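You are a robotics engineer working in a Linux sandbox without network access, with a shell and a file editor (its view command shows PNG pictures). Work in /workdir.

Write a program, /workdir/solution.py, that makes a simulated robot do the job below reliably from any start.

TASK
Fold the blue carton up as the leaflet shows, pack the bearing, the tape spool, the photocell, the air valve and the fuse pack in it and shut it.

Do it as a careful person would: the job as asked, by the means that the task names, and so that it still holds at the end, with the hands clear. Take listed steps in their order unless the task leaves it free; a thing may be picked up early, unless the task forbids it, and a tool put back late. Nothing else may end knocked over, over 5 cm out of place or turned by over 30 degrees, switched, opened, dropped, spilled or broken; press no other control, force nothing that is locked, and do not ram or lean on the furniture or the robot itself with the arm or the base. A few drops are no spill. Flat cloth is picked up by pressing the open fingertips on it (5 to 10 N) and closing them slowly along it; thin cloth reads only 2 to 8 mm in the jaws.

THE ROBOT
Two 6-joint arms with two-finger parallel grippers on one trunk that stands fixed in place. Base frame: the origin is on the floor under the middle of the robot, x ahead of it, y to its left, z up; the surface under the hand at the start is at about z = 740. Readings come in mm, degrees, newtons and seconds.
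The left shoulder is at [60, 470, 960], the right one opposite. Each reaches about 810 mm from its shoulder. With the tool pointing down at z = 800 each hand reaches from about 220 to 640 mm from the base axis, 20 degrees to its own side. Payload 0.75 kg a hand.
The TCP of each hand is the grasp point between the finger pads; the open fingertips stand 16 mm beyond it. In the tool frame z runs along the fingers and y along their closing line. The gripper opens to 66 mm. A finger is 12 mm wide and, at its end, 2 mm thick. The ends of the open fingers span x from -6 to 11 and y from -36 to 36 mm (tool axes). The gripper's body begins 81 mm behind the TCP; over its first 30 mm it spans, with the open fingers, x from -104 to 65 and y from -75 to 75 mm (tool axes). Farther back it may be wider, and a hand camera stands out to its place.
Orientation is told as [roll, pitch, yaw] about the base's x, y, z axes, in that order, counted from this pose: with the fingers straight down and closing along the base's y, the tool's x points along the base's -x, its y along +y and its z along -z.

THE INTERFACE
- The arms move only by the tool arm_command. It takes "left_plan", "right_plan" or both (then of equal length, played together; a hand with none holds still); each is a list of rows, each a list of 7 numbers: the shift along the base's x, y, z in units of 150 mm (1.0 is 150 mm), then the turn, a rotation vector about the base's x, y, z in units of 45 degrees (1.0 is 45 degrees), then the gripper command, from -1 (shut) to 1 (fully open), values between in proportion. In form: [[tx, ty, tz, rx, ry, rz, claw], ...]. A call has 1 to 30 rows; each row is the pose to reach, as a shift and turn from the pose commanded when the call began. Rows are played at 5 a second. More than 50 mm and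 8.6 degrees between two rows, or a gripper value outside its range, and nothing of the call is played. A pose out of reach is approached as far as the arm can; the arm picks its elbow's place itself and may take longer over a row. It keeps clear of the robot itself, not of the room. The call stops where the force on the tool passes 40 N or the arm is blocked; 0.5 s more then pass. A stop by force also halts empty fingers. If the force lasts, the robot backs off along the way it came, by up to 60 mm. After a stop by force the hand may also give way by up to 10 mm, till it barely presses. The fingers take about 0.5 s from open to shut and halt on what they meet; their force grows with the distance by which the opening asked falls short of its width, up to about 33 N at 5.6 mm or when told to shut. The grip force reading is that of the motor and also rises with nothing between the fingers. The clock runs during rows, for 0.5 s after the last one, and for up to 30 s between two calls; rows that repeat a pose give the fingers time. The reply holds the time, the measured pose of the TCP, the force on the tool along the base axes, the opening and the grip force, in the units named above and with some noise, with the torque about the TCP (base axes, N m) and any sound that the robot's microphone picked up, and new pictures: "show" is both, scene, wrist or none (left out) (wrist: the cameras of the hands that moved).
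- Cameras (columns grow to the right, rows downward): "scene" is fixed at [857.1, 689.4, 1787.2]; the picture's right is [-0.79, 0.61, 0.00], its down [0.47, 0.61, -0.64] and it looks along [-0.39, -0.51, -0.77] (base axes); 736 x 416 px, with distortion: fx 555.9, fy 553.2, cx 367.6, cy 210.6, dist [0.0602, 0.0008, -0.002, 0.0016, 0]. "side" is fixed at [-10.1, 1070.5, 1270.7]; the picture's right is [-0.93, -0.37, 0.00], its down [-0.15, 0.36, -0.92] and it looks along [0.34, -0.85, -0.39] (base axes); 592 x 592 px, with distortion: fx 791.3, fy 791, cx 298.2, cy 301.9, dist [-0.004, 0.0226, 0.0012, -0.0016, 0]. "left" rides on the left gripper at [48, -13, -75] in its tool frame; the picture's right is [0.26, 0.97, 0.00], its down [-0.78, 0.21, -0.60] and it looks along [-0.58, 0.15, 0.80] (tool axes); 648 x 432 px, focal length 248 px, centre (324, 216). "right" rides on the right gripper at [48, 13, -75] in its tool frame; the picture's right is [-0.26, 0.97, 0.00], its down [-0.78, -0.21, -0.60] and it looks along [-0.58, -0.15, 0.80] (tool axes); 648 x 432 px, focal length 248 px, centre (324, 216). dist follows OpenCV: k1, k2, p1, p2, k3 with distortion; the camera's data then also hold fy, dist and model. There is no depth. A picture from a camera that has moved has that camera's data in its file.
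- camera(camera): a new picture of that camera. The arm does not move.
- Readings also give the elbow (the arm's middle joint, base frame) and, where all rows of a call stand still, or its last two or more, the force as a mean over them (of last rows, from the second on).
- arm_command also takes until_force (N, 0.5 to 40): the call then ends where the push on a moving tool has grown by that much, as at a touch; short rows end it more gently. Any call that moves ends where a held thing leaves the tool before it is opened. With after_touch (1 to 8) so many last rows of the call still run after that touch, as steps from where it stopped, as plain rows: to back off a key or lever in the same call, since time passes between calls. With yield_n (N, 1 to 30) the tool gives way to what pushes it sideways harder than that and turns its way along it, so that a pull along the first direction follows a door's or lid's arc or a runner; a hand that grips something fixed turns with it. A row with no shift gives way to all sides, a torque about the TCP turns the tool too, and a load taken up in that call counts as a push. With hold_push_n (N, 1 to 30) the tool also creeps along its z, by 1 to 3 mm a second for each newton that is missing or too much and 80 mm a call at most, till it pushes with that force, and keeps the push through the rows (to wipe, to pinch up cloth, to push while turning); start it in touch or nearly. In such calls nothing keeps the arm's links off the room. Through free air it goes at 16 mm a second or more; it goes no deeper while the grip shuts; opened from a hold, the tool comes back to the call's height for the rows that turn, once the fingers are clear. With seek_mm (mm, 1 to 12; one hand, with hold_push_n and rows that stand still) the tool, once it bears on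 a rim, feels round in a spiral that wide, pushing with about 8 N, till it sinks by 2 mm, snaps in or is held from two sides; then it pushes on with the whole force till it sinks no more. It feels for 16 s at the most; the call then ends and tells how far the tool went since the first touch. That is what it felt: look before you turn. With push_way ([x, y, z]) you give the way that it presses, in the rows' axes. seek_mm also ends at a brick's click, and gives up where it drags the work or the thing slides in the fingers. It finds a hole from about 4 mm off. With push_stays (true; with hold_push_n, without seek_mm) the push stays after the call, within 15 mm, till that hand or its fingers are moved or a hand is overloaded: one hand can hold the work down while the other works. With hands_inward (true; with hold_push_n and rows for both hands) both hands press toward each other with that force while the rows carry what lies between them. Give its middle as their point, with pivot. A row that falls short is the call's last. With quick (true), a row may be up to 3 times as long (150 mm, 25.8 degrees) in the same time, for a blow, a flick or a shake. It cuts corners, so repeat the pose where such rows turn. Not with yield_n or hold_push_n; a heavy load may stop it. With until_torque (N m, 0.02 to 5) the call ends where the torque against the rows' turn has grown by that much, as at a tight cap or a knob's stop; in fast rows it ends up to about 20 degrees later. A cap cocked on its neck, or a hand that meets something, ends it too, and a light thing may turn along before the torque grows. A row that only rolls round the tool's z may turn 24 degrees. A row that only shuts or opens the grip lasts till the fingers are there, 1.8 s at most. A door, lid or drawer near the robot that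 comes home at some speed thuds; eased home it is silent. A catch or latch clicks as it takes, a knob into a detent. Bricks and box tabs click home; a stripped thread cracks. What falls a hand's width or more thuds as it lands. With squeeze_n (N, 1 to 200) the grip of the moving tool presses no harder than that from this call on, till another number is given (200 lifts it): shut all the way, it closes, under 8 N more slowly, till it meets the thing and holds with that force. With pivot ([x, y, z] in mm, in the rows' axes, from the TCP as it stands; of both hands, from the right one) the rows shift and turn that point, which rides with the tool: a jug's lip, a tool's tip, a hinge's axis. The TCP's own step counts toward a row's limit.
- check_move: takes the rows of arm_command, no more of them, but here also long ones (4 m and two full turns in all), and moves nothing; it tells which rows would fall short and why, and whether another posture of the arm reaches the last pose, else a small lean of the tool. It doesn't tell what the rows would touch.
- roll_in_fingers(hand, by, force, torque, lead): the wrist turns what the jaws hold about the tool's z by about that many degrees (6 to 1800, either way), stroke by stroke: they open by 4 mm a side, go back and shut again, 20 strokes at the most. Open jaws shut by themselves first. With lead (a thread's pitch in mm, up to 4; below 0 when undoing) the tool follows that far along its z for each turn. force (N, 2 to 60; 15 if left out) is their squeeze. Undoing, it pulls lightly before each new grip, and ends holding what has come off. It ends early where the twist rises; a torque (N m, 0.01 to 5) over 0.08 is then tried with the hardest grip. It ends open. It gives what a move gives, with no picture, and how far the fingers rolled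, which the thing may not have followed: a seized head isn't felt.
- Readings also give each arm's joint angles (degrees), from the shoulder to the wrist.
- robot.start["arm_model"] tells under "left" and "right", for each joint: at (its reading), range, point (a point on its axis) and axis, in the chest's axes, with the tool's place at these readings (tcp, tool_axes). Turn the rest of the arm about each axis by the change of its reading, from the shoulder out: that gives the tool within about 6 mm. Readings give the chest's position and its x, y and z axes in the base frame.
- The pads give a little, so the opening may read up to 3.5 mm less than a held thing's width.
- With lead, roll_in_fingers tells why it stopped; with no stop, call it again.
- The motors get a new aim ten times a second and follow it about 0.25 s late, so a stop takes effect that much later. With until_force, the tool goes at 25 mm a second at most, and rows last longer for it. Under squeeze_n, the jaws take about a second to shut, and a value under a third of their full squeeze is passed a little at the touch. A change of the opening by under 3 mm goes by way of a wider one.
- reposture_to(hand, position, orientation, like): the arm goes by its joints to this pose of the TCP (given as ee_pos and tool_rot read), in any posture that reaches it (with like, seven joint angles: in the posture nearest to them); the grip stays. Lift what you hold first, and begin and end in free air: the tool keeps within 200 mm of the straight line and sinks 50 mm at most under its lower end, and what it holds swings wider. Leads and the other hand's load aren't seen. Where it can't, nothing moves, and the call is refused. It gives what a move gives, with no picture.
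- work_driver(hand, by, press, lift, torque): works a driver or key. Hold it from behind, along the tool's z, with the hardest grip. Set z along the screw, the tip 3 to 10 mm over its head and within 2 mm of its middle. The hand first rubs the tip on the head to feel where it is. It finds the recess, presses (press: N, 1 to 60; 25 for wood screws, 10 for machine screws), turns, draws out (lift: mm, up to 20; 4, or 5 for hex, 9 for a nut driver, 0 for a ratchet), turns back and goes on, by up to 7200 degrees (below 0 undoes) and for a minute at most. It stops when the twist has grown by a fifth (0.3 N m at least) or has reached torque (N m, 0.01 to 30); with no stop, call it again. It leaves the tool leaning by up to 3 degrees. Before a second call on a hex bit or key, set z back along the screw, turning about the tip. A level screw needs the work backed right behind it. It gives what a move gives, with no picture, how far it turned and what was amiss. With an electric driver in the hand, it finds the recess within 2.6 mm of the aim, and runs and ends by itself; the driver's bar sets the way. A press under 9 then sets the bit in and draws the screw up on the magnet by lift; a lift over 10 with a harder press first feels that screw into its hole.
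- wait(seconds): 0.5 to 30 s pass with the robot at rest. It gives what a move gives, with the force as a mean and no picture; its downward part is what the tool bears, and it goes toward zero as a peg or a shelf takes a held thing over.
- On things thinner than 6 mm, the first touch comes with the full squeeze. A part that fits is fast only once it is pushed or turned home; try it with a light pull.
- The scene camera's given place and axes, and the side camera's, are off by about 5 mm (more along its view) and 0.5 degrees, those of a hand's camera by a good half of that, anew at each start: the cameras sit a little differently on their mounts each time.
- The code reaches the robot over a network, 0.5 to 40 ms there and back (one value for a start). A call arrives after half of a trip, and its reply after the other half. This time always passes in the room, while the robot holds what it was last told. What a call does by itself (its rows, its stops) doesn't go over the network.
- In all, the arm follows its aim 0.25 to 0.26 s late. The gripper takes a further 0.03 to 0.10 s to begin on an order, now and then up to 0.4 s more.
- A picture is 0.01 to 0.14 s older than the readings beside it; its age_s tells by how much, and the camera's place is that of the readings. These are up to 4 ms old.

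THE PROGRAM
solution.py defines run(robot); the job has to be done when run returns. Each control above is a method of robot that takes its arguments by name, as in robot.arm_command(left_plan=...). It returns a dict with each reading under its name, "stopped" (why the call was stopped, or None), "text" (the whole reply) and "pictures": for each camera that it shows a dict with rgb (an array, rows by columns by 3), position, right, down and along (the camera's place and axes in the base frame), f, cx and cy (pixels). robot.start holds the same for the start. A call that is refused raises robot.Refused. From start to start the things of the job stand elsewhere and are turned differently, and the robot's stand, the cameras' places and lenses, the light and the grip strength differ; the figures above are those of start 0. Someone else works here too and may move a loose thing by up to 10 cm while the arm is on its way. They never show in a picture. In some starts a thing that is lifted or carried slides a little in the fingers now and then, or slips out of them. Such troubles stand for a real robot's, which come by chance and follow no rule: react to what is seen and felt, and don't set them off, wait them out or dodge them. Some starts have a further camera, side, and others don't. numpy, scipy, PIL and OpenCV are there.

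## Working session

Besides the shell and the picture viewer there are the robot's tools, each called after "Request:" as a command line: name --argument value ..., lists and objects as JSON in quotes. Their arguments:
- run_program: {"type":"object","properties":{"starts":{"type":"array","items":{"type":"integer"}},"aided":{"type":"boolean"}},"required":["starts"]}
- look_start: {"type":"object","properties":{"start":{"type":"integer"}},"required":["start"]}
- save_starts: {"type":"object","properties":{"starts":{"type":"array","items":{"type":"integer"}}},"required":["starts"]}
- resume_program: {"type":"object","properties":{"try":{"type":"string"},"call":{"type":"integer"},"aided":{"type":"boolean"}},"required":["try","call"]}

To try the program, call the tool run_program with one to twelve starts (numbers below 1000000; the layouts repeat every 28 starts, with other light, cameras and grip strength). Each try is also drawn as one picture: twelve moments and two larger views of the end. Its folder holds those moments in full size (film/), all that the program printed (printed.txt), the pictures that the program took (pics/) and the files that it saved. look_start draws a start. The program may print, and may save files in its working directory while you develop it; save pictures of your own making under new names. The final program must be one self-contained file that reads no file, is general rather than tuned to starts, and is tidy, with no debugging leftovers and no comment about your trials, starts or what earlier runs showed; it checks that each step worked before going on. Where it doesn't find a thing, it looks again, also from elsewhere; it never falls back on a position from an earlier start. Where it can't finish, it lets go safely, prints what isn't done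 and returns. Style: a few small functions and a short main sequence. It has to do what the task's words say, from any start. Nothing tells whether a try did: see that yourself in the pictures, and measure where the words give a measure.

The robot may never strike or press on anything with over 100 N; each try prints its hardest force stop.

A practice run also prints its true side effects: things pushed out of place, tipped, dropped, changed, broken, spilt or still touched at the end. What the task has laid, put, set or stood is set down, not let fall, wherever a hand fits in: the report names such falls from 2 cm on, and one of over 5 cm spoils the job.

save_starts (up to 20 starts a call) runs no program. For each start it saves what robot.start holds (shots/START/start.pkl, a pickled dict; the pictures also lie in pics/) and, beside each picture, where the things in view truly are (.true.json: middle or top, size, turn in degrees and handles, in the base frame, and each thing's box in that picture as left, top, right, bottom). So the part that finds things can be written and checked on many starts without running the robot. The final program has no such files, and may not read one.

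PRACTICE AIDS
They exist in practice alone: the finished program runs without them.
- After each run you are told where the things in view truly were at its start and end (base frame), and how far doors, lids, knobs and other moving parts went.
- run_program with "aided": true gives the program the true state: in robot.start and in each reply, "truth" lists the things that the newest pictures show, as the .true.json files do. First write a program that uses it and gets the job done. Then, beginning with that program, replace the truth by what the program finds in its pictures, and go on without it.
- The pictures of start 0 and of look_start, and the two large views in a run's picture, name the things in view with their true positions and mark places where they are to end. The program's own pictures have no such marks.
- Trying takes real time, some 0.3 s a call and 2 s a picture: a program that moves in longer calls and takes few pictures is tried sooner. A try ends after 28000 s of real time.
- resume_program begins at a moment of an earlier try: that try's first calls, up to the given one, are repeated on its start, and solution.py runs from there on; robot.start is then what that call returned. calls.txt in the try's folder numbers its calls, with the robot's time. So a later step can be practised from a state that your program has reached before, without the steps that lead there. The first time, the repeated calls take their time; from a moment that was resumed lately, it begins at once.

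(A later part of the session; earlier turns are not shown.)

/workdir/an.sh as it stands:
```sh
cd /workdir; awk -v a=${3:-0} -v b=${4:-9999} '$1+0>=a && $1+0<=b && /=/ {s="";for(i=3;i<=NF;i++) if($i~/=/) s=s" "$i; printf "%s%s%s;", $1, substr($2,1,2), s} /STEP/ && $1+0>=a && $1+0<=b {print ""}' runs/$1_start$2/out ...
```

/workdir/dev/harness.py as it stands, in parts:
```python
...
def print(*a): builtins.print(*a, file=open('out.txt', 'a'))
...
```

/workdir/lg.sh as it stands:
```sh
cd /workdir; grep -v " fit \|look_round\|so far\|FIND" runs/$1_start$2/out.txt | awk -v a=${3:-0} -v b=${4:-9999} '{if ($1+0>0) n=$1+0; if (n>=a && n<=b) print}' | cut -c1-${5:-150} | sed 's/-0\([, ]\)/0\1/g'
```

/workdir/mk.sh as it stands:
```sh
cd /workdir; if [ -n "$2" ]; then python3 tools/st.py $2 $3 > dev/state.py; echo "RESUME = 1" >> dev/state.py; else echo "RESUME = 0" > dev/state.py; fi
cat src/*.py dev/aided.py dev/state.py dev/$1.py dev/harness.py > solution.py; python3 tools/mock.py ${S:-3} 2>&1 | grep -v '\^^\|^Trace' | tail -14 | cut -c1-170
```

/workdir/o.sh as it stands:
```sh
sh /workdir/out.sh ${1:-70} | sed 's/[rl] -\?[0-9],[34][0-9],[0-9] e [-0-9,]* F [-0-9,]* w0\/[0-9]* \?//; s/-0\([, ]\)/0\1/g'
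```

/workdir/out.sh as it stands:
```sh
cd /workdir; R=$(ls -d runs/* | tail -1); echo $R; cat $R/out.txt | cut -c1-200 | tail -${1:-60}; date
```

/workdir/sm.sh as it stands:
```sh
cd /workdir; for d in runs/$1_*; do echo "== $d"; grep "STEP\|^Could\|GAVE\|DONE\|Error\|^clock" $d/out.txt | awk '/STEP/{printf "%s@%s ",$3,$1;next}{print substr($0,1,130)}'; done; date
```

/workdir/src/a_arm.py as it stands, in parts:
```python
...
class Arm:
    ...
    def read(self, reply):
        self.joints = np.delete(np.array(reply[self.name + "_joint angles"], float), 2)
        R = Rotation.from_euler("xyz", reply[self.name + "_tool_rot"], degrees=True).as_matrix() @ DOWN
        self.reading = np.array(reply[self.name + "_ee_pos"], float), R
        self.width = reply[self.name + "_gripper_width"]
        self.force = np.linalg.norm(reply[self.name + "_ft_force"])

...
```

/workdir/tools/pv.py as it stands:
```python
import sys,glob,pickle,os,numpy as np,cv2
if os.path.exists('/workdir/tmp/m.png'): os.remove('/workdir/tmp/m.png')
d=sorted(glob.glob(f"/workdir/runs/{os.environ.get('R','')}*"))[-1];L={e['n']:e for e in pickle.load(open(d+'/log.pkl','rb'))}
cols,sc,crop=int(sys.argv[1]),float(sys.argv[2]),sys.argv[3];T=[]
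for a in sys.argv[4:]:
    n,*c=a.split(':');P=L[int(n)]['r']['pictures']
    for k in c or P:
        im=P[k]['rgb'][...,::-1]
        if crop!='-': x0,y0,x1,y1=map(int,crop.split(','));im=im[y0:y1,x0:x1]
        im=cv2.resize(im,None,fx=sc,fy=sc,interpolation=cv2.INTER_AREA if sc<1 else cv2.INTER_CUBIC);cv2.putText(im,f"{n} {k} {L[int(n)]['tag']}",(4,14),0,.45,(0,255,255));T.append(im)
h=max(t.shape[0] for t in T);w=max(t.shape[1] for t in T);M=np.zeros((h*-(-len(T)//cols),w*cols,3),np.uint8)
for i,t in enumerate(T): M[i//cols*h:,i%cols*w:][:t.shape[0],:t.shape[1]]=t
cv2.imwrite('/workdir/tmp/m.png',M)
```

Request:
resume_program --try "078_start35" --call 73 --aided true

```text
start 35: the program ran to its end; ended at 286 s after 10 calls; force stops 0; side effects: none; picture: runs/084_start35/film.png
truly, at the start (base frame, mm): blue carton middle [405.0, 77.0, 741.0], turned 161.0 degrees; bearing middle [276.0, 414.0, 749.0], turned -132.0 degrees; blue carton inside top [404.0, 75.0, 743.0], turned 161.0 degrees; tape spool middle [662.0, 292.0, 749.0], turned -60.0 degrees; photocell middle [340.0, 316.0, 749.0], turned 9.0 degrees; air valve middle [319.0, -375.0, 750.0], turned 166.0 degrees; fuse pack middle [563.0, -306.0, 749.0], turned -47.0 degrees; blue carton lid middle [337.0, -118.0, 741.0], turned to 0.0 degrees (shut 90.0, open 0.0); blue carton back wall middle [370.0, -23.0, 741.0], turned to -0.0 degrees (shut 90.0, open 0.0); blue carton inner wall middle [458.0, 228.0, 741.0], turned to 0.0 degrees (shut 90.0, open 0.0); blue carton wall top middle [449.0, 202.0, 741.0], turned to -0.0 degrees (shut 90.0, open 0.0); blue carton front wall middle [440.0, 176.0, 741.0], turned to -0.0 degrees (shut 90.0, open 0.0); blue carton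 right front ear middle [327.0, 218.0, 741.0], turned to -0.0 degrees (shut 90.0, open 0.0); blue carton right lid wing middle [231.0, -84.0, 741.0], turned to 0.0 degrees (shut 90.0, open 0.0); blue carton left lid wing middle [440.0, -158.0, 741.0], turned to 0.0 degrees (shut 90.0, open 0.0); blue carton lid flap middle [305.0, -209.0, 741.0], turned to 0.0 degrees (shut 90.0, open 0.0)
truly, at the end (base frame, mm): blue carton middle [409.0, 17.0, 742.0], turned -180.0 degrees; bearing middle [276.0, 414.0, 749.0], turned -132.0 degrees; blue carton inside top [409.0, 15.0, 743.0], turned -180.0 degrees; tape spool middle [662.0, 292.0, 749.0], turned -60.0 degrees; photocell middle [340.0, 316.0, 749.0], turned 9.0 degrees; air valve middle [319.0, -375.0, 750.0], turned 166.0 degrees; fuse pack middle [563.0, -306.0, 749.0], turned -47.0 degrees; blue carton wall top middle [408.0, 96.0, 790.0], turned to 88.0 degrees (shut 90.0, open 0.0); blue carton front wall middle [408.0, 99.0, 766.0], turned to 89.4 degrees (shut 90.0, open 0.0); blue carton inner wall middle [408.0, 92.0, 766.0], turned to 91.2 degrees (shut 90.0, open 0.0); blue carton right back ear middle [339.0, -63.0, 766.0], turned to 86.7 degrees (shut 90.0, open 0.0); blue carton right side middle [312.0, 16.0, 766.0], turned to 89.2 degrees (shut 90.0, open 0.0); blue carton right front ear middle [341.0, 95.0, 766.0], turned to 89.6 degrees (shut 90.0, open 0.0); blue carton left front ear middle [475.0, 96.0, 765.0], turned to 89.6 degrees (shut 90.0, open 0.0); blue carton back wall middle [410.0, -89.0, 742.0], turned to -0.0 degrees (shut 90.0, open 0.0); blue carton left side middle [505.0, 18.0, 766.0], turned to 90.1 degrees (shut 90.0, open 0.0)
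truly, parts that move: blue carton lid turns from 90 (shut) to 0 (open) degrees: 0 at the start, -0.2 to 0 on the way, -0 at the end; blue carton back wall turns from 90 (shut) to 0 (open) degrees: -0 at the start, -0 to 0.5 on the way, -0 at the end; blue carton inner wall turns from 90 (shut) to 0 (open) degrees: 0 at the start, 0 to 120.8 on the way, 91.2 at the end; blue carton wall top turns from 90 (shut) to 0 (open) degrees: -0 at the start, -0 to 89.5 on the way, 88 at the end; blue carton front wall turns from 90 (shut) to 0 (open) degrees: -0 at the start, -0.1 to 91.2 on the way, 89.4 at the end; blue carton right front ear turns from 90 (shut) to 0 (open) degrees: -0 at the start, -20.8 to 163.9 on the way, 89.6 at the end; blue carton right lid wing turns from 90 (shut) to 0 (open) degrees: 0 at the start, 0 to 0 on the way, 0 at the end; blue carton left lid wing turns from 90 (shut) to 0 (open) degrees: 0 at the start, 0 to 0 on the way, 0 at the end
```

```bash
cd /workdir && sh o.sh 50
```

```text
runs/084_start35
73 STEP 5 fold the front wall over them 224.0
74 fold_front l 0,-200,80 e 0,0,0 F -1,1,0 w66/0 iw=14 wt=6
74 FIT l ok (115, 113) pose 402,17,182 err 0,3,0 wob 0,0,0 fw -2/0 wt 19/6
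75 latch_wall l -43,-70,96 e  F -8,4,-1 w51/0
76 latch_wall l -42,-70,51 e  F -2,-2,0 w34/5
77 latch_wall l -44,-77,7 e 1,1,-1 F -10,13,0 w8/33 [403, 13, 741, -179, 0] lfe=90 fw=90 iw=121 wt=59 ls=90 rs=88
78 hold r 68,-70,92 e 0,0,-1 F 3,12,1 w0/26
79 hold r 69,-71,55 e 1,-1,3 F 0,-2,23 w0/25
80 latch_wall r 69,-71,54 e 1,-1,2 F 2,2,29 w0/26 l -45,-80,7 e 0,-2,-1 F -6,5,-1 w10/7 [408, 18, 742, -179, 0] rfe=90 iw=109 wt=70
81 latch_wall r 68,-70,52 e 0,0,0 F 2,5,29 w0/26 l -44,-81,9 e 1,-3,1 F -2,3,-4 w10/2 [408, 18, 742, -180, 0] iw=92 wt=89 rs=89
81    !! heard: click, click
82 latch_wall r 84,59,92 e -1,-1,2 F -2,-9,-3 w0/25 [409, 17, 742, -180, 0]
83 look_from_front l 0,-119,90 e 0,1,0 F 5,-6,1 w66/0
83 FIT l ok (253, 221) pose 406,20,180 err -3,3,0 wob -1,0,-1
DONE
clock 286.0
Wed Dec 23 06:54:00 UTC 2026
```

```bash
cd /workdir && cat dev/all.py mockall.sh; sh mockall.sh 2>&1 | tail -30 | cut -c1-200; S=3 sh mk.sh all
```

```text
TRIES = 2
def main(j): go(j)
cd /workdir; seq 0 27 | xargs -P2 -I{} sh -c 'python3 tools/mock.py {} 2>&1 | sed "s/^/{} /" > tmp/mock{}.txt'; cat tmp/mock*.txt | python3 -c "
import sys,re,collections
D=collections.defaultdict(list)
for l in sys.stdin:
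    n,r=l.strip().split(' ',1);m=re.match(r'(ok) \d+ calls (.*) s|(.*?) (\(\d+, .*)',r.strip())
    k,v=(m[1] or m[3],m[2] or m[4]) if m and 'FAILED' not in r else (r,'');D[k].append((v,n))
for k,v in D.items():
    G=collections.defaultdict(list)
    for a,n in v: G[a].append(n)
    print(k[:200],*(a.replace(' ','')+':'+(','.join(n) if len(n)<8 else f'x{len(n)}') for a,n in sorted(G.items())[:8]))
"
ok 37:x28
ok 163 calls 458 s
  fold_sides.fold.sweep.touch right limit (15, [32, 65, 47, 44, 58, -75])
  fold_lid_edges.fold.sweep.touch right limit (16, [40, 23, 136, 110, 21, -158])
  fold_lid_edges.fold.sweep right limit (17, [40, 23, 135, 109, 21, -157])
  pack.put right limit (16, [59, 64, 42, -23, 62, -111])
```

```bash
cd /workdir && sh mockall.sh 2>&1 | tail -30 | cut -c1-200
```

```text
ok 443:25 445:17 451:20,8 452:12 453:0 454:6,7 455:10 458:3
fold_sides.fold.sweep.touch right limit (15,[32,65,47,44,58,-75]):x26
fold_lid_edges.fold.sweep.touch right limit (16,[40,23,136,110,21,-158]):x26
fold_lid_edges.fold.sweep right limit (17,[40,23,135,109,21,-157]):x26
pack.put right limit (13,[59,65,40,-22,63,67]):24 (14,[59,65,40,-22,63,67]):16,23,25 (16,[59,64,42,-23,62,-111]):x22
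pack.set_aside.pick left limit (11,[23,66,43,-2,35,1]):23 (12,[36,65,40,0,46,0]):26 (14,[16,65,42,0,43,0]):4 (14,[33,65,40,0,50,0]):1 (17,[25,64,42,0,50,30]):13 (19,[16,63,42,0,59,0]):7
fold_sides.fold.sweep right limit (16,[32,64,48,44,57,-76]):x8 (16,[32,64,48,45,57,-76]):11
pack.pick left limit (15,[21,64,39,0,75,45]):25 (19,[25,63,41,0,74,0]):12
centre.slide.touch right limit (10,[26,66,36,0,66,-1]):23 (17,[47,64,41,0,61,-2]):9 (18,[28,63,41,0,66,-1]):2 (18,[32,63,42,0,62,-2]):22 (18,[39,64,41,0,65,-1]):15 (7,[14,67,34,0,69,0]):26
fold_sides.fold.sweep.touch left limit (15,[32,65,47,44,58,-75]):20,26
fold_lid_edges.fold.sweep.touch left limit (16,[40,23,136,110,21,-158]):20,26
fold_lid_edges.fold.sweep left limit (17,[40,23,135,109,21,-157]):20,26
pack.put left limit (18,[59,63,46,-27,51,-121]):26 (19,[59,63,46,-27,51,-121]):20
pack.set_aside.pick right limit (20,[22,63,42,0,56,-50]):24
centre.slide left limit (14,[64,65,40,0,57,0]):26
fold_sides.fold.sweep left limit (16,[32,64,48,44,57,-76]):26
centre.slide right limit (20,[48,63,42,0,60,-1]):9
```

Request:
run_program --starts '[60,63,76,79,82]' --aided true

```text
start 60: the program ran to its end; ended at 560 s after 165 calls; force stops 0; side effects: kit fuses is still touched; picture: runs/085_start60/film.png
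truly, at the start (base frame, mm): blue carton middle [401.0, 98.0, 741.0], turned 163.0 degrees; bearing middle [708.0, 278.0, 749.0], turned -125.0 degrees; blue carton inside top [400.0, 96.0, 743.0], turned 163.0 degrees; tape spool middle [293.0, 454.0, 749.0], turned -105.0 degrees; photocell middle [346.0, 334.0, 749.0], turned -14.0 degrees; air valve middle [329.0, -355.0, 750.0], turned -23.0 degrees; fuse pack middle [429.0, -330.0, 749.0], turned 23.0 degrees; blue carton right lid wing middle [233.0, -69.0, 741.0], turned to 0.0 degrees (shut 90.0, open 0.0); blue carton right back ear middle [254.0, 33.0, 741.0], turned to 0.0 degrees (shut 90.0, open 0.0); blue carton back wall middle [369.0, -3.0, 741.0], turned to -0.0 degrees (shut 90.0, open 0.0); blue carton lid middle [339.0, -99.0, 741.0], turned to 0.0 degrees (shut 90.0, open 0.0); blue carton inner wall middle [448.0, 251.0, 741.0], turned to 0.0 degrees (shut 90.0, open 0.0); blue carton wall top middle [440.0, 225.0, 741.0], turned to -0.0 degrees (shut 90.0, open 0.0); blue carton front wall middle [432.0, 199.0, 741.0], turned to -0.0 degrees (shut 90.0, open 0.0); blue carton right side middle [285.0, 133.0, 741.0], turned to 0.0 degrees (shut 90.0, open 0.0); blue carton lid flap middle [311.0, -191.0, 741.0], turned to 0.0 degrees (shut 90.0, open 0.0)
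truly, at the end (base frame, mm): blue carton middle [393.0, 75.0, 741.0], turned -174.0 degrees; bearing middle [708.0, 278.0, 749.0], turned -125.0 degrees; blue carton inside top [393.0, 73.0, 743.0], turned -174.0 degrees; tape spool middle [457.0, 100.0, 752.0], turned 69.0 degrees; photocell middle [350.0, 109.0, 752.0], turned 92.0 degrees; air valve middle [327.0, -405.0, 750.0], turned -22.0 degrees; fuse pack middle [359.0, 40.0, 822.0], turned -178.0 degrees; blue carton right back ear middle [332.0, -10.0, 765.0], turned to 90.3 degrees (shut 90.0, open 0.0); blue carton right side middle [298.0, 65.0, 766.0], turned to 91.2 degrees (shut 90.0, open 0.0); blue carton back wall middle [404.0, -26.0, 755.0], turned to 35.3 degrees (shut 90.0, open 0.0); blue carton wall top middle [385.0, 153.0, 789.0], turned to 93.6 degrees (shut 90.0, open 0.0); blue carton inner wall middle [385.0, 149.0, 765.0], turned to 85.5 degrees (shut 90.0, open 0.0); blue carton right front ear middle [319.0, 146.0, 765.0], turned to 89.6 degrees (shut 90.0, open 0.0); blue carton left back ear middle [470.0, 3.0, 765.0], turned to 88.8 degrees (shut 90.0, open 0.0); blue carton front wall middle [385.0, 156.0, 766.0], turned to 89.4 degrees (shut 90.0, open 0.0); blue carton right lid wing middle [319.0, -99.0, 838.0], turned to 90.2 degrees (shut 90.0, open 0.0)
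truly, parts that move: blue carton right lid wing turns from 90 (shut) to 0 (open) degrees: 0 at the start, 0 to 172 on the way, 90.2 at the end; blue carton right back ear turns from 90 (shut) to 0 (open) degrees: 0 at the start, -78.9 to 172 on the way, 90.3 at the end; blue carton back wall turns from 90 (shut) to 0 (open) degrees: -0 at the start, -0.1 to 90.5 on the way, 35.3 at the end; blue carton lid turns from 90 (shut) to 0 (open) degrees: 0 at the start, -0.2 to 29.8 on the way, 9.4 at the end; blue carton inner wall turns from 90 (shut) to 0 (open) degrees: 0 at the start, 0 to 110.4 on the way, 85.5 at the end; blue carton wall top turns from 90 (shut) to 0 (open) degrees: -0 at the start, -0 to 94.9 on the way, 93.6 at the end; blue carton front wall turns from 90 (shut) to 0 (open) degrees: -0 at the start, -0 to 90.7 on the way, 89.4 at the end; blue carton right side turns from 90 (shut) to 0 (open) degrees: 0 at the start, 0 to 161.4 on the way, 91.2 at the end

start 63: the program ran to its end; ended at 559 s after 168 calls; force stops 0; side effects: kit valve is still touched; picture: runs/085_start63/film.png
truly, at the start (base frame, mm): blue carton middle [405.0, 77.0, 741.0], turned 161.0 degrees; bearing middle [276.0, 414.0, 749.0], turned -132.0 degrees; blue carton inside top [404.0, 75.0, 743.0], turned 161.0 degrees; tape spool middle [662.0, 293.0, 749.0], turned -60.0 degrees; photocell middle [340.0, 316.0, 749.0], turned 9.0 degrees; air valve middle [320.0, -375.0, 750.0], turned 167.0 degrees; fuse pack middle [563.0, -306.0, 749.0], turned -47.0 degrees; blue carton right front ear middle [327.0, 218.0, 741.0], turned to -0.0 degrees (shut 90.0, open 0.0); blue carton wall top middle [449.0, 202.0, 741.0], turned to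 -0.0 degrees (shut 90.0, open 0.0); blue carton inner wall middle [458.0, 228.0, 741.0], turned to 0.0 degrees (shut 90.0, open 0.0); blue carton front wall middle [440.0, 177.0, 741.0], turned to -0.0 degrees (shut 90.0, open 0.0); blue carton back wall middle [370.0, -23.0, 741.0], turned to -0.0 degrees (shut 90.0, open 0.0); blue carton lid middle [337.0, -118.0, 741.0], turned to 0.0 degrees (shut 90.0, open 0.0); blue carton right side middle [291.0, 117.0, 741.0], turned to 0.0 degrees (shut 90.0, open 0.0); blue carton right lid wing middle [231.0, -84.0, 741.0], turned to 0.0 degrees (shut 90.0, open 0.0); blue carton right back ear middle [256.0, 17.0, 741.0], turned to 0.0 degrees (shut 90.0, open 0.0)
truly, at the end (base frame, mm): blue carton middle [388.0, 70.0, 741.0], turned -175.0 degrees; bearing middle [404.0, 99.0, 752.0], turned 70.0 degrees; blue carton inside top [388.0, 68.0, 743.0], turned -175.0 degrees; tape spool middle [454.0, 92.0, 752.0], turned -72.0 degrees; photocell middle [334.0, 95.0, 752.0], turned 94.0 degrees; air valve middle [435.0, 34.0, 817.0], turned 4.0 degrees; fuse pack middle [350.0, 28.0, 752.0], turned 6.0 degrees; blue carton left back ear middle [464.0, -3.0, 765.0], turned to 88.7 degrees (shut 90.0, open 0.0); blue carton left side middle [484.0, 78.0, 766.0], turned to 89.9 degrees (shut 90.0, open 0.0); blue carton back wall middle [397.0, -33.0, 753.0], turned to 28.9 degrees (shut 90.0, open 0.0); blue carton wall top middle [381.0, 148.0, 789.0], turned to 94.7 degrees (shut 90.0, open 0.0); blue carton right back ear middle [326.0, -16.0, 765.0], turned to 86.2 degrees (shut 90.0, open 0.0); blue carton left front ear middle [448.0, 154.0, 766.0], turned to 89.6 degrees (shut 90.0, open 0.0); blue carton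 inner wall middle [381.0, 144.0, 765.0], turned to 84.5 degrees (shut 90.0, open 0.0); blue carton left lid wing middle [493.0, -87.0, 835.0], turned to 95.1 degrees (shut 90.0, open 0.0); blue carton front wall middle [381.0, 151.0, 766.0], turned to 89.4 degrees (shut 90.0, open 0.0)
truly, parts that move: blue carton right front ear turns from 90 (shut) to 0 (open) degrees: -0 at the start, -78.9 to 169.4 on the way, 89.6 at the end; blue carton wall top turns from 90 (shut) to 0 (open) degrees: -0 at the start, -0.1 to 94.9 on the way, 94.7 at the end; blue carton inner wall turns from 90 (shut) to 0 (open) degrees: 0 at the start, 0 to 101 on the way, 84.5 at the end; blue carton front wall turns from 90 (shut) to 0 (open) degrees: -0 at the start, -0.1 to 90.6 on the way, 89.4 at the end; blue carton back wall turns from 90 (shut) to 0 (open) degrees: -0 at the start, -0.1 to 31.2 on the way, 28.9 at the end; blue carton lid turns from 90 (shut) to 0 (open) degrees: 0 at the start, -0.2 to 41.8 on the way, 17.1 at the end; blue carton right side turns from 90 (shut) to 0 (open) degrees: 0 at the start, 0 to 161.3 on the way, 90.9 at the end; blue carton right lid wing turns from 90 (shut) to 0 (open) degrees: 0 at the start, 0 to 172 on the way, 89.6 at the end

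start 76: the program ran to its end; ended at 477 s after 145 calls; force stops 0; side effects: kit tape is still touched; picture: runs/085_start76/film.png
truly, at the start (base frame, mm): blue carton middle [381.0, -75.0, 741.0], turned 8.0 degrees; bearing middle [306.0, 414.0, 749.0], turned -148.0 degrees; blue carton inside top [381.0, -74.0, 743.0], turned 8.0 degrees; tape spool middle [399.0, 374.0, 749.0], turned -29.0 degrees; photocell middle [542.0, 328.0, 749.0], turned -20.0 degrees; air valve middle [288.0, -320.0, 750.0], turned 106.0 degrees; fuse pack middle [400.0, -410.0, 749.0], turned -151.0 degrees; blue carton lid middle [352.0, 129.0, 741.0], turned to 0.0 degrees (shut 90.0, open 0.0); blue carton lid flap middle [338.0, 224.0, 741.0], turned to 0.0 degrees (shut 90.0, open 0.0); blue carton left lid wing middle [242.0, 116.0, 741.0], turned to 0.0 degrees (shut 90.0, open 0.0); blue carton left side middle [262.0, -92.0, 741.0], turned to 0.0 degrees (shut 90.0, open 0.0); blue carton back wall middle [366.0, 29.0, 741.0], turned to -0.0 degrees (shut 90.0, open 0.0); blue carton right lid wing middle [461.0, 148.0, 741.0], turned to 0.0 degrees (shut 90.0, open 0.0); blue carton front wall middle [396.0, -180.0, 741.0], turned to -0.0 degrees (shut 90.0, open 0.0); blue carton left front ear middle [277.0, -199.0, 741.0], turned to -0.0 degrees (shut 90.0, open 0.0); blue carton wall top middle [400.0, -207.0, 741.0], turned to -0.0 degrees (shut 90.0, open 0.0)
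truly, at the end (base frame, mm): blue carton middle [404.0, -74.0, 741.0], turned -2.0 degrees; bearing middle [306.0, 414.0, 749.0], turned -148.0 degrees; blue carton inside top [404.0, -72.0, 743.0], turned -2.0 degrees; tape spool middle [463.0, -47.0, 817.0], turned 151.0 degrees; photocell middle [542.0, 328.0, 749.0], turned -20.0 degrees; air valve middle [288.0, -320.0, 750.0], turned 106.0 degrees; fuse pack middle [400.0, -410.0, 749.0], turned -151.0 degrees; blue carton right back ear middle [476.0, 1.0, 765.0], turned to 90.5 degrees (shut 90.0, open 0.0); blue carton right side middle [500.0, -78.0, 766.0], turned to 90.0 degrees (shut 90.0, open 0.0); blue carton back wall middle [408.0, 28.0, 754.0], turned to 32.1 degrees (shut 90.0, open 0.0); blue carton right front ear middle [468.0, -155.0, 766.0], turned to 89.6 degrees (shut 90.0, open 0.0); blue carton wall top middle [401.0, -153.0, 789.0], turned to 93.6 degrees (shut 90.0, open 0.0); blue carton inner wall middle [401.0, -149.0, 765.0], turned to 85.5 degrees (shut 90.0, open 0.0); blue carton right lid wing middle [502.0, 82.0, 840.0], turned to 90.2 degrees (shut 90.0, open 0.0); blue carton front wall middle [401.0, -156.0, 766.0], turned to 89.4 degrees (shut 90.0, open 0.0); blue carton left back ear middle [338.0, 6.0, 765.0], turned to 92.3 degrees (shut 90.0, open 0.0)
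truly, parts that move: blue carton lid turns from 90 (shut) to 0 (open) degrees: 0 at the start, -0.2 to 40.5 on the way, 17.8 at the end; blue carton lid flap turns from 90 (shut) to 0 (open) degrees: 0 at the start, 0 to 134.1 on the way, 67.1 at the end; blue carton left lid wing turns from 90 (shut) to 0 (open) degrees: 0 at the start, 0 to 172 on the way, 90 at the end; blue carton left side turns from 90 (shut) to 0 (open) degrees: 0 at the start, 0 to 161 on the way, 91.4 at the end; blue carton back wall turns from 90 (shut) to 0 (open) degrees: -0 at the start, -0.1 to 82.5 on the way, 32.1 at the end; blue carton right lid wing turns from 90 (shut) to 0 (open) degrees: 0 at the start, 0 to 172 on the way, 90.2 at the end; blue carton front wall turns from 90 (shut) to 0 (open) degrees: -0 at the start, -0 to 90.5 on the way, 89.4 at the end; blue carton left front ear turns from 90 (shut) to 0 (open) degrees: -0 at the start, -78.7 to 169.6 on the way, 89.6 at the end

start 79: the program ran to its end; ended at 648 s after 205 calls; force stops 1, the hardest at 40 N; side effects: none; picture: runs/085_start79/film.png
truly, at the start (base frame, mm): blue carton middle [477.0, -56.0, 741.0], turned -175.0 degrees; bearing middle [450.0, 419.0, 749.0], turned 63.0 degrees; blue carton inside top [478.0, -57.0, 743.0], turned -175.0 degrees; tape spool middle [703.0, 199.0, 749.0], turned -156.0 degrees; photocell middle [653.0, 113.0, 749.0], turned 179.0 degrees; air valve middle [540.0, -524.0, 750.0], turned 96.0 degrees; fuse pack middle [385.0, -483.0, 749.0], turned 37.0 degrees; blue carton right side middle [357.0, -67.0, 741.0], turned to 0.0 degrees (shut 90.0, open 0.0); blue carton right back ear middle [367.0, -171.0, 741.0], turned to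 0.0 degrees (shut 90.0, open 0.0); blue carton right front ear middle [348.0, 40.0, 741.0], turned to -0.0 degrees (shut 90.0, open 0.0); blue carton right lid wing middle [386.0, -274.0, 741.0], turned to 0.0 degrees (shut 90.0, open 0.0); blue carton back wall middle [487.0, -161.0, 741.0], turned to -0.0 degrees (shut 90.0, open 0.0); blue carton front wall middle [468.0, 50.0, 741.0], turned to -0.0 degrees (shut 90.0, open 0.0); blue carton lid middle [496.0, -261.0, 741.0], turned to 0.0 degrees (shut 90.0, open 0.0); blue carton wall top middle [465.0, 77.0, 741.0], turned to -0.0 degrees (shut 90.0, open 0.0); blue carton inner wall middle [463.0, 104.0, 741.0], turned to 0.0 degrees (shut 90.0, open 0.0)
truly, at the end (base frame, mm): blue carton middle [362.0, 72.0, 741.0], turned -173.0 degrees; bearing middle [450.0, 419.0, 749.0], turned 63.0 degrees; blue carton inside top [362.0, 70.0, 743.0], turned -173.0 degrees; tape spool middle [703.0, 199.0, 749.0], turned -156.0 degrees; photocell middle [653.0, 113.0, 749.0], turned 179.0 degrees; air valve middle [540.0, -524.0, 750.0], turned 96.0 degrees; fuse pack middle [385.0, -483.0, 749.0], turned 37.0 degrees; blue carton lid middle [387.0, -133.0, 741.0], turned to -0.0 degrees (shut 90.0, open 0.0); blue carton left lid wing middle [477.0, -125.0, 760.0], turned to 97.1 degrees (shut 90.0, open 0.0); blue carton right lid wing middle [296.0, -147.0, 760.0], turned to 89.6 degrees (shut 90.0, open 0.0); blue carton back wall middle [375.0, -33.0, 741.0], turned to -0.0 degrees (shut 90.0, open 0.0); blue carton lid flap middle [399.0, -228.0, 744.0], turned to 7.7 degrees (shut 90.0, open 0.0); blue carton left back ear middle [441.0, 2.0, 765.0], turned to 87.9 degrees (shut 90.0, open 0.0); blue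 carton right back ear middle [303.0, -14.0, 765.0], turned to 90.0 degrees (shut 90.0, open 0.0); blue carton left side middle [458.0, 84.0, 766.0], turned to 90.3 degrees (shut 90.0, open 0.0); blue carton right side middle [267.0, 60.0, 766.0], turned to 91.3 degrees (shut 90.0, open 0.0)
truly, parts that move: blue carton right side turns from 90 (shut) to 0 (open) degrees: 0 at the start, 0 to 161.3 on the way, 91.3 at the end; blue carton right back ear turns from 90 (shut) to 0 (open) degrees: 0 at the start, -78.9 to 172 on the way, 90 at the end; blue carton right front ear turns from 90 (shut) to 0 (open) degrees: -0 at the start, -78.9 to 171 on the way, 89.6 at the end; blue carton right lid wing turns from 90 (shut) to 0 (open) degrees: 0 at the start, 0 to 172 on the way, 89.6 at the end; blue carton back wall turns from 90 (shut) to 0 (open) degrees: -0 at the start, -0.1 to 0.3 on the way, -0 at the end; blue carton front wall turns from 90 (shut) to 0 (open) degrees: -0 at the start, -0.1 to 89.7 on the way, 89.4 at the end; blue carton lid turns from 90 (shut) to 0 (open) degrees: 0 at the start, -0.2 to 0.1 on the way, -0 at the end; blue carton wall top turns from 90 (shut) to 0 (open) degrees: -0 at the start, -0 to 97.2 on the way, 93.9 at the end

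start 82: the program ran to its end; ended at 656 s after 220 calls; force stops 0; side effects: none; picture: runs/085_start82/film.png
truly, at the start (base frame, mm): blue carton middle [495.0, -214.0, 741.0], turned 22.0 degrees; bearing middle [328.0, 162.0, 749.0], turned -136.0 degrees; blue carton inside top [494.0, -212.0, 743.0], turned 22.0 degrees; tape spool middle [601.0, 71.0, 749.0], turned -102.0 degrees; photocell middle [551.0, 229.0, 749.0], turned 78.0 degrees; air valve middle [312.0, -373.0, 750.0], turned 26.0 degrees; fuse pack middle [380.0, -460.0, 749.0], turned 135.0 degrees; blue carton lid flap middle [383.0, 67.0, 741.0], turned to 0.0 degrees (shut 90.0, open 0.0); blue carton lid middle [419.0, -22.0, 741.0], turned to 0.0 degrees (shut 90.0, open 0.0); blue carton left lid wing middle [315.0, -60.0, 741.0], turned to 0.0 degrees (shut 90.0, open 0.0); blue carton left side middle [382.0, -258.0, 741.0], turned to 0.0 degrees (shut 90.0, open 0.0); blue carton left front ear middle [422.0, -358.0, 741.0], turned to -0.0 degrees (shut 90.0, open 0.0); blue carton left back ear middle [344.0, -161.0, 741.0], turned to 0.0 degrees (shut 90.0, open 0.0); blue carton right lid wing middle [520.0, 21.0, 741.0], turned to 0.0 degrees (shut 90.0, open 0.0); blue carton back wall middle [456.0, -116.0, 741.0], turned to -0.0 degrees (shut 90.0, open 0.0); blue carton front wall middle [534.0, -312.0, 741.0], turned to -0.0 degrees (shut 90.0, open 0.0)
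truly, at the end (base frame, mm): blue carton middle [376.0, -70.0, 742.0], turned 3.0 degrees; bearing middle [330.0, 386.0, 749.0], turned -136.0 degrees; blue carton inside top [376.0, -68.0, 743.0], turned 3.0 degrees; tape spool middle [601.0, 71.0, 749.0], turned -102.0 degrees; photocell middle [496.0, 393.0, 749.0], turned 82.0 degrees; air valve middle [312.0, -373.0, 750.0], turned 26.0 degrees; fuse pack middle [380.0, -460.0, 749.0], turned 135.0 degrees; blue carton lid middle [366.0, 137.0, 741.0], turned to 0.0 degrees (shut 90.0, open 0.0); blue carton right lid wing middle [458.0, 144.0, 760.0], turned to 89.9 degrees (shut 90.0, open 0.0); blue carton lid flap middle [362.0, 232.0, 742.0], turned to 0.2 degrees (shut 90.0, open 0.0); blue carton left lid wing middle [274.0, 135.0, 760.0], turned to 89.7 degrees (shut 90.0, open 0.0); blue carton back wall middle [371.0, 36.0, 742.0], turned to -0.0 degrees (shut 90.0, open 0.0); blue carton right back ear middle [442.0, 12.0, 766.0], turned to 89.3 degrees (shut 90.0, open 0.0); blue carton left back ear middle [304.0, 4.0, 765.0], turned to 91.8 degrees (shut 90.0, open 0.0); blue carton right side middle [473.0, -65.0, 766.0], turned to 89.8 degrees (shut 90.0, open 0.0); blue carton left side middle [281.0, -74.0, 766.0], turned to 91.2 degrees (shut 90.0, open 0.0)
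truly, parts that move: blue carton lid flap turns from 90 (shut) to 0 (open) degrees: 0 at the start, 0 to 0.2 on the way, 0.2 at the end; blue carton lid turns from 90 (shut) to 0 (open) degrees: 0 at the start, -0.2 to 0.1 on the way, 0 at the end; blue carton left lid wing turns from 90 (shut) to 0 (open) degrees: 0 at the start, 0 to 172 on the way, 89.7 at the end; blue carton left side turns from 90 (shut) to 0 (open) degrees: 0 at the start, 0 to 161.3 on the way, 91.2 at the end; blue carton left front ear turns from 90 (shut) to 0 (open) degrees: -0 at the start, -78.9 to 170.2 on the way, 89.6 at the end; blue carton left back ear turns from 90 (shut) to 0 (open) degrees: 0 at the start, -78.8 to 172 on the way, 91.8 at the end; blue carton right lid wing turns from 90 (shut) to 0 (open) degrees: 0 at the start, 0 to 172 on the way, 89.9 at the end; blue carton back wall turns from 90 (shut) to 0 (open) degrees: -0 at the start, -0.1 to 0.2 on the way, -0 at the end
```

```bash
cd /workdir && sh sm.sh 085 | cut -c1-220
```

```text
== runs/085_start60
0@0 1@19 2@23 3@56 4@62 5@77 6@98 7@101 8@136 9@149 10@155 11@161     if not attempt(j, name, step): return print('GAVE UP')
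KeyError: 'left'
clock 560.0
== runs/085_start63
0@0 1@13 2@17 3@50 4@56 5@69 6@86 7@89 8@126 9@135 10@146 11@152 12@158 13@164     if not attempt(j, name, step): return print('GAVE UP')
KeyError: 'left'
clock 559.3
== runs/085_start76
0@0 1@8 2@16 3@50 4@58 5@72 6@92 7@103 8@132 9@141     if not attempt(j, name, step): return print('GAVE UP')
KeyError: 'right'
clock 476.6
== runs/085_start79
0@0 1@8 2@12 3@51 4@57 5@77 6@96 7@107 Could not fold the lid's wings and flap: the near wing does not stay up
Could not fold the lid's wings and flap: stopped in row 10 (left hand): the force on the tool passed its limit at 40 N (the readin
GAVE UP
clock 648.3
== runs/085_start82
0@0 1@20 2@25 3@58 4@66 5@81 6@105 7@116 Could not fold the lid's wings and flap: the flap does not stay up
Could not fold the lid's wings and flap: the flap does not stay up
GAVE UP
clock 655.6
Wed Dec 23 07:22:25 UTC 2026
```

```bash
cd /workdir && sh lg.sh 085 79 94 135 165 | cut -c1-165
```

```text
94 look_from_front l -3,-121,91 e -3,-1,1 F 5,-5,1 w66/0
94 FIT l ok (181, 167) pose 407,12,180 err 0,-4,0 wob 0,0,-0
95 let_go l 1,-120,120 e -2,-2,1 F 0,-1,-5 w66/0
96 let_go r 88,69,116 e 1,1,-4 F 0,0,-5 w66/0
96 STEP 6 pull the tray forward 318.7
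105 pull r 0,331,131 e 0,1,1 F 0,0,3 w66/0
106 pull l 99,-19,25 e 2,1,0 F 0,1,5 w2/33
107 pull l 97,-20,109 e 0,0,-1 F 1,0,-5 w66/0 [400, 79, 741, -180, 0]
107 FIT l ok (240, 242) pose 400,76,180 err 0,-3,0 wob 0,0,-0
107 STEP 7 fold the lid's wings and flap 365.6
108 hold r 1,332,129 e 1,2,-1 F 6,3,2 w66/0 l 1,203,44 e 1,-2,-1 F 6,-9,4 w0/23
109 hold l -1,206,4 e -1,1,0 F 0,0,20 w0/24
110 fold r 137,253,73 e 0,-1,1 F -2,0,3 w66/0 [400, 78, 741, -180, 0]
110 FIT r ok (237, 230) pose 401,75,180 err 1,-3,0 wob 0,0,0 nw -1/0
111 touch r 138,256,-2 e 1,2,-3 F 1,3,2 w66/0
112 sweep r 136,257,-2 e 4,3,0 F 22,9,9 w66/1 l 1,205,4 e -1,1,0 F -7,-4,22 w0/23
113 sweep r 100,268,26 e -22,12,0 F 1,0,-4 w66/0 l 1,205,4 e -1,1,0 F -4,-8,22 w0/24 [400, 78, 742, -179, 0] rlw=1
114 fold r 139,255,71 e 1,1,-1 F 4,4,2 w66/0 l 1,205,4 e -1,2,0 F 7,-11,22 w0/24 [400, 77, 742, -179, 0]
114 FIT r ok (223, 217) pose 401,74,180 err 1,-3,-1 wob 0,0,0 nw -0/1
115 touch r 137,256,-2 e 0,2,-3 F 1,1,3 w66/0
116 sweep r 136,257,-3 e 5,3,-2 F 25,14,19 w66/0 l 2,205,4 e -1,2,0 F -7,-3,17 w0/24
117 sweep r 100,268,26 e -23,13,1 F 0,0,-5 w66/0 l 2,206,4 e 0,3,0 F -5,-2,19 w0/24 [399, 76, 742, -179, 0]
118 fold r 137,255,72 e 0,1,0 F 4,2,2 w66/0 l 2,205,4 e 0,3,0 F -2,3,18 w0/24
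118 FIT r ok (162, 156) pose 400,73,181 err 1,-3,0 wob 0,0,0 nw -0/2
119 touch r 138,256,-2 e 1,2,-3 F 2,1,4 w66/0
120 sweep r 137,257,-3 e 5,3,-1 F 26,12,13 w66/0 l 3,205,4 e 1,3,0 F -6,-2,20 w0/24
121 sweep r 100,269,25 e -22,13,0 F 1,1,-5 w66/0 l 4,205,4 e 1,4,0 F -4,-6,21 w0/24 [397, 75, 742, -179, 0]
122 fold r 138,255,72 e 1,1,0 F 3,3,2 w66/0 l 4,205,4 e 2,3,0 F 0,-1,18 w0/23
122 FIT r ok (235, 228) pose 398,72,181 err 1,-3,0 wob 0,0,0 nw -0/1
123 touch r 138,255,-2 e 1,1,-3 F 1,1,3 w66/0
124 sweep r 136,257,-2 e 4,3,-1 F 22,12,16 w66/1 l 2,204,4 e 1,3,0 F -8,0,18 w0/23
125 sweep r 99,267,27 e -23,12,1 F 1,0,-5 w66/0 l 3,204,4 e 2,4,0 F -7,0,20 w0/24 [395, 75, 742, -178, 0]
126 fold r 138,255,72 e 1,1,0 F 3,3,2 w66/0 l 4,204,5 e 2,4,0 F 6,-10,21 w0/24
126 FIT r ok (238, 231) pose 396,71,181 err 1,-4,-1 wob 0,0,0 nw 1/1
127 touch r 139,256,-2 e 1,2,-3 F 3,2,3 w66/0
128 sweep r 136,258,-3 e 4,4,-1 F 24,12,16 w66/0 l 3,204,4 e 2,4,0 F -7,-2,20 w0/23
129 sweep r 100,268,26 e -22,12,1 F 1,0,-6 w66/0 l 4,204,4 e 3,4,0 F -9,1,19 w0/24 [393, 75, 742, -178, 0]
130 fold r 138,255,71 e 1,1,-1 F 2,3,3 w66/0 l 4,204,5 e 4,4,1 F -1,2,18 w0/24
130 FIT r ok (213, 204) pose 394,71,182 err 1,-4,0 wob 0,0,0 nw 0/1
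131 touch r 139,255,-2 e 1,1,-3 F 2,2,3 w66/0
132 sweep r 135,258,-3 e 4,4,-1 F 22,12,16 w66/0 l 3,204,4 e 3,4,0 F -10,2,18 w0/23
133 sweep r 100,267,26 e -22,12,1 F 1,1,-5 w66/0 l 4,204,5 e 4,5,0 F -5,-6,20 w0/24 [391, 74, 742, -178, 0]
134 fold r 139,254,71 e 2,0,-1 F 3,3,2 w66/0 l 4,204,5 e 4,5,1 F 3,-5,19 w0/24
134 FIT r ok (218, 210) pose 393,70,182 err 2,-4,0 wob 0,0,0 nw 1/2
135 touch r 136,254,1 e -2,0,0 F 3,3,12 w66/0
```

```bash
cd /workdir && sh lg.sh 085 82 104 118 165; sh an.sh 085 82 118 170; grep -n "^14[0-9] " runs/085_start82/out.txt | cut -d: -f2 | cut -c1-160;  for s in 60 63 76; do sh an.sh 085 $s 68 150 | cut -c1-600; done
```

```text
104 let_go l 89,67,115 e 2,2,-5 F -1,-1,-5 w66/0
105 let_go r 5,-119,117 e -1,0,-3 F 0,1,-5 w66/0
105 STEP 6 pull the tray forward 326.0
114 pull l -1,331,130 e -1,1,0 F -1,-1,3 w66/0
115 pull r 97,-21,25 e 0,-1,0 F 1,-2,3 w2/22
116 pull r 98,-22,109 e 1,-2,-1 F -1,0,-5 w66/0 [400, -73, 742, 0, 0]
116 FIT r ok (265, 261) pose 400,-72,0 err 0,1,0 wob 0,0,0
116 STEP 7 fold the lid's wings and flap 371.1
117 hold r 1,204,45 e 1,-1,0 F 6,-9,3 w0/15 l 1,332,132 e 1,2,2 F 4,2,0 w66/0
118 hold r 1,205,5 e 1,0,1 F 5,-7,22 w0/16
122sw llw=8;126sw llw=64;127fo llw=30;130sw llw=172;131fo llw=90;135sw rlw=13;139sw rlw=172;140fo rlw=90;
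140 fold r 3,207,5 e -2,2,1 F -2,1,18 w0/16 l -137,254,74 e 0,0,2 F 8,3,2 w66/0 rlw=90
140 FIT l ok (269, 249) pose 400,-72,0 err 0,-1,1 wob 0,0,0 fw 93/90
141 fold l -26,328,74 e -1,-1,2 F -1,0,3 w66/0
141 FIT l ok (84, 84) pose 401,-71,-1 err 1,-0,0 wob -0,-0,0 f 2/0
142 touch l -24,328,2 e 1,-0,1 F 3,3,13 w66/0
143 sweep r 2,207,5 e -2,2,1 F 3,-11,18 w0/15 l -24,322,3 e 1,-0,0 F 5,16,4 w66/0
144 sweep r 2,207,5 e -2,3,1 F -1,-7,17 w0/16 l -7,280,29 e 17,-31,-2 F -0,-1,-5 w66/0 [400, -71, 741, -1, 0]
145 fold r 2,207,4 e -2,3,1 F 6,-7,21 w0/15 l -26,328,74 e -1,-0,2 F 2,0,2 w66/0 [400, -71, 742, -1, 0]
145 FIT l ok (91, 90) pose 401,-70,-1 err 1,1,0 wob -0,-0,0 f 2/0
146 touch l -24,328,2 e 1,-0,1 F 0,-1,14 w66/0
147 sweep r 2,206,5 e -2,3,1 F -2,-7,17 w0/16 l -24,322,3 e 1,-0,0 F 7,16,5 w66/0
148 sweep r 2,206,5 e -2,3,1 F -1,-7,18 w0/15 l -8,282,29 e 16,-29,-1 F -0,1,-5 w66/0
149 fold r 2,206,5 e -2,3,1 F -2,3,17 w0/15 l -25,329,72 e 0,1,0 F 5,2,2 w66/0
149 FIT l ok (90, 89) pose 401,-70,-1 err 1,1,0 wob 0,-0,0 f 0/0
69fo lfe=88 ls=73;70ri ls=92;75fo rfe=90 rs=75;76ri rs=92;
81sw iw=16 wt=21 fw=2;82fo iw=2 wt=8 fw=0;85sw iw=12 wt=24 fw=15;86fo iw=3 wt=9 fw=1;89sw iw=10 wt=20 fw=24;90fo iw=3 wt=10 fw=8;93la lfe=90 iw=110 fw=90 wt=70 ls=90;96la iw=85 wt=95;
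107sw rlw=7;111sw rlw=55;112fo rlw=28;115sw rlw=172;116fo rlw=90;120sw llw=20;121fo llw=13;124sw llw=172;125fo llw=90;126sw llw=170;127fo llw=76;128sw llw=172;129fo llw=98;133sw lf=38;135sw lf=132;136fo lf=66;
139ra wt=94;
150sp l=10 bw=36;
68ri rs=92;
73sw iw=19 wt=21;74fo iw=5 wt=5;77sw iw=16 wt=17 fw=19;78fo iw=7 wt=7 fw=6;81la lfe=90 iw=101 fw=90 wt=79 ls=90;84la rfe=90 iw=84 wt=95;
95sw rlw=6;99sw rlw=52;100fo rlw=22;103sw rlw=172;104fo rlw=90;108sw llw=14;112sw llw=172;113fo llw=90;115fo llw=77;116sw llw=172;117fo llw=95;121sw lf=38;125sw lf=133;126fo lf=67;
136sp l=18 bw=31;
70fo lfe=90 ls=75;71ri ls=92;
76sw iw=15 wt=22 fw=2;77fo iw=1 wt=9 fw=0;80sw iw=9 wt=22 fw=20;81fo iw=2 wt=10 fw=6;84la rfe=90 wt=93 fw=90 iw=6 rs=90;85la iw=101 wt=80;88la iw=85 wt=95;89la wt=94;
109sw llw=37;110fo llw=13;113sw llw=172;114fo llw=90;118sw rlw=13;122sw rlw=172;123fo rlw=90;127sw lf=43;128fo lf=19;131sw lf=134;132fo lf=68;
142sp l=18;145pa bw=32;
```

```bash
cd /workdir && cat > tools/pry.py <<'EOF'
import pickle,glob,sys,re
for d in sorted(sum((glob.glob(f'/workdir/runs/{r}*/out.txt') for r in sys.argv[2:]),[])):
    L=open(d).read().split('\n');o=[]
    for i,l in enumerate(L):
        m=re.match(r'(\d+) touch ([rl]) (\S+) e \S+ F (\S+) w66',l)
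        if not m: continue
        x,y,z=map(int,m[3].split(','));k='flap' if y>300 else 'front' if y<-100 else 'fn'[x>0]+('wing' if y>200 else 'side')
        if k not in sys.argv[1]: continue
        b=re.search(m[2]+r' (\S+) e \S+ F (\S+) w66',L[i+1]);r=re.findall(r'\b(?:[rl]s|[rl]lw|lf|wt|fw|iw)=(\d+)',L[i+2])
        o.append(f"{m[1]} {k} t {m[3]} Fz{m[4].split(',')[2]} b {b[1] if b else ''} F{b[2] if b else ''} ->{'/'.join(r)}".replace('-0','0'))
    print(d.split('/')[3]);[print('  ',x) for x in o[:int(__import__('os').environ.get('N',5))]]
EOF
N=3 python3 tools/pry.py nwing 085 066; N=2 python3 tools/pry.py flap 085 066; N=2 python3 tools/pry.py fwing 085;  R=085_start82 python3 tools/pv.py 2 0.8 - 141:left 144:left
```

```text
066_start3
   96 nwing t 136,255,0 Fz11 b 131,257,0 F18,9,14 ->37
   100 nwing t 138,255,0 Fz11 b 129,256,0 F17,5,4 ->172
085_start60
   105 nwing t 138,254,1 Fz15 b 130,256,1 F16,3,5 ->7
   109 nwing t 138,256,1 Fz17 b 130,257,1 F17,4,4 ->55
   113 nwing t 137,254,1 Fz15 b 118,259,3 F6,1,3 ->172
085_start63
   93 nwing t 138,256,0 Fz14 b 129,258,0 F19,8,10 ->6
   97 nwing t 139,256,0 Fz12 b 129,257,1 F15,6,7 ->52
   101 nwing t 139,255,0 Fz11 b 126,258,1 F16,7,6 ->172
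085_start76
   107 nwing t 136,253,1 Fz9 b 130,255,2 F17,7,11 ->37
   111 nwing t 137,255,1 Fz18 b 127,257,2 F14,5,6 ->172
085_start79
   111 nwing t 138,256,-2 Fz2 b 136,257,-2 F22,9,9 ->1
   115 nwing t 137,256,-2 Fz3 b 136,257,-3 F25,14,19 ->
   119 nwing t 138,256,-2 Fz4 b 137,257,-3 F26,12,13 ->
085_start82
   120 nwing t 139,254,1 Fz12 b 130,254,1 F15,7,10 ->8
   124 nwing t 137,254,1 Fz15 b 130,255,1 F15,3,4 ->64
   128 nwing t 137,253,1 Fz10 b 117,259,3 F8,1,4 ->172
066_start3
   114 flap t -25,330,2 Fz12 b -23,323,1 F9,18,2 ->46
   118 flap t -26,329,2 Fz15 b -20,307,4 F6,7,2 ->131
085_start60
085_start63
   119 flap t -23,329,1 Fz13 b -23,322,2 F9,19,5 ->38
   123 flap t -23,328,1 Fz14 b -14,294,4 F7,7,2 ->133
085_start76
   125 flap t -26,328,2 Fz18 b -24,322,2 F6,16,3 ->43
   129 flap t -26,328,2 Fz15 b -22,316,3 F5,15,5 ->134
085_start79
   173 flap t -25,329,2 Fz17 b -25,321,2 F7,15,6 ->
   177 flap t -25,327,2 Fz16 b -25,321,2 F7,15,3 ->
085_start82
   142 flap t -24,328,2 Fz13 b -24,322,3 F5,16,4 ->
   146 flap t -24,328,2 Fz14 b -24,322,3 F7,16,5 ->
085_start60
085_start63
085_start76
085_start79
085_start82
```

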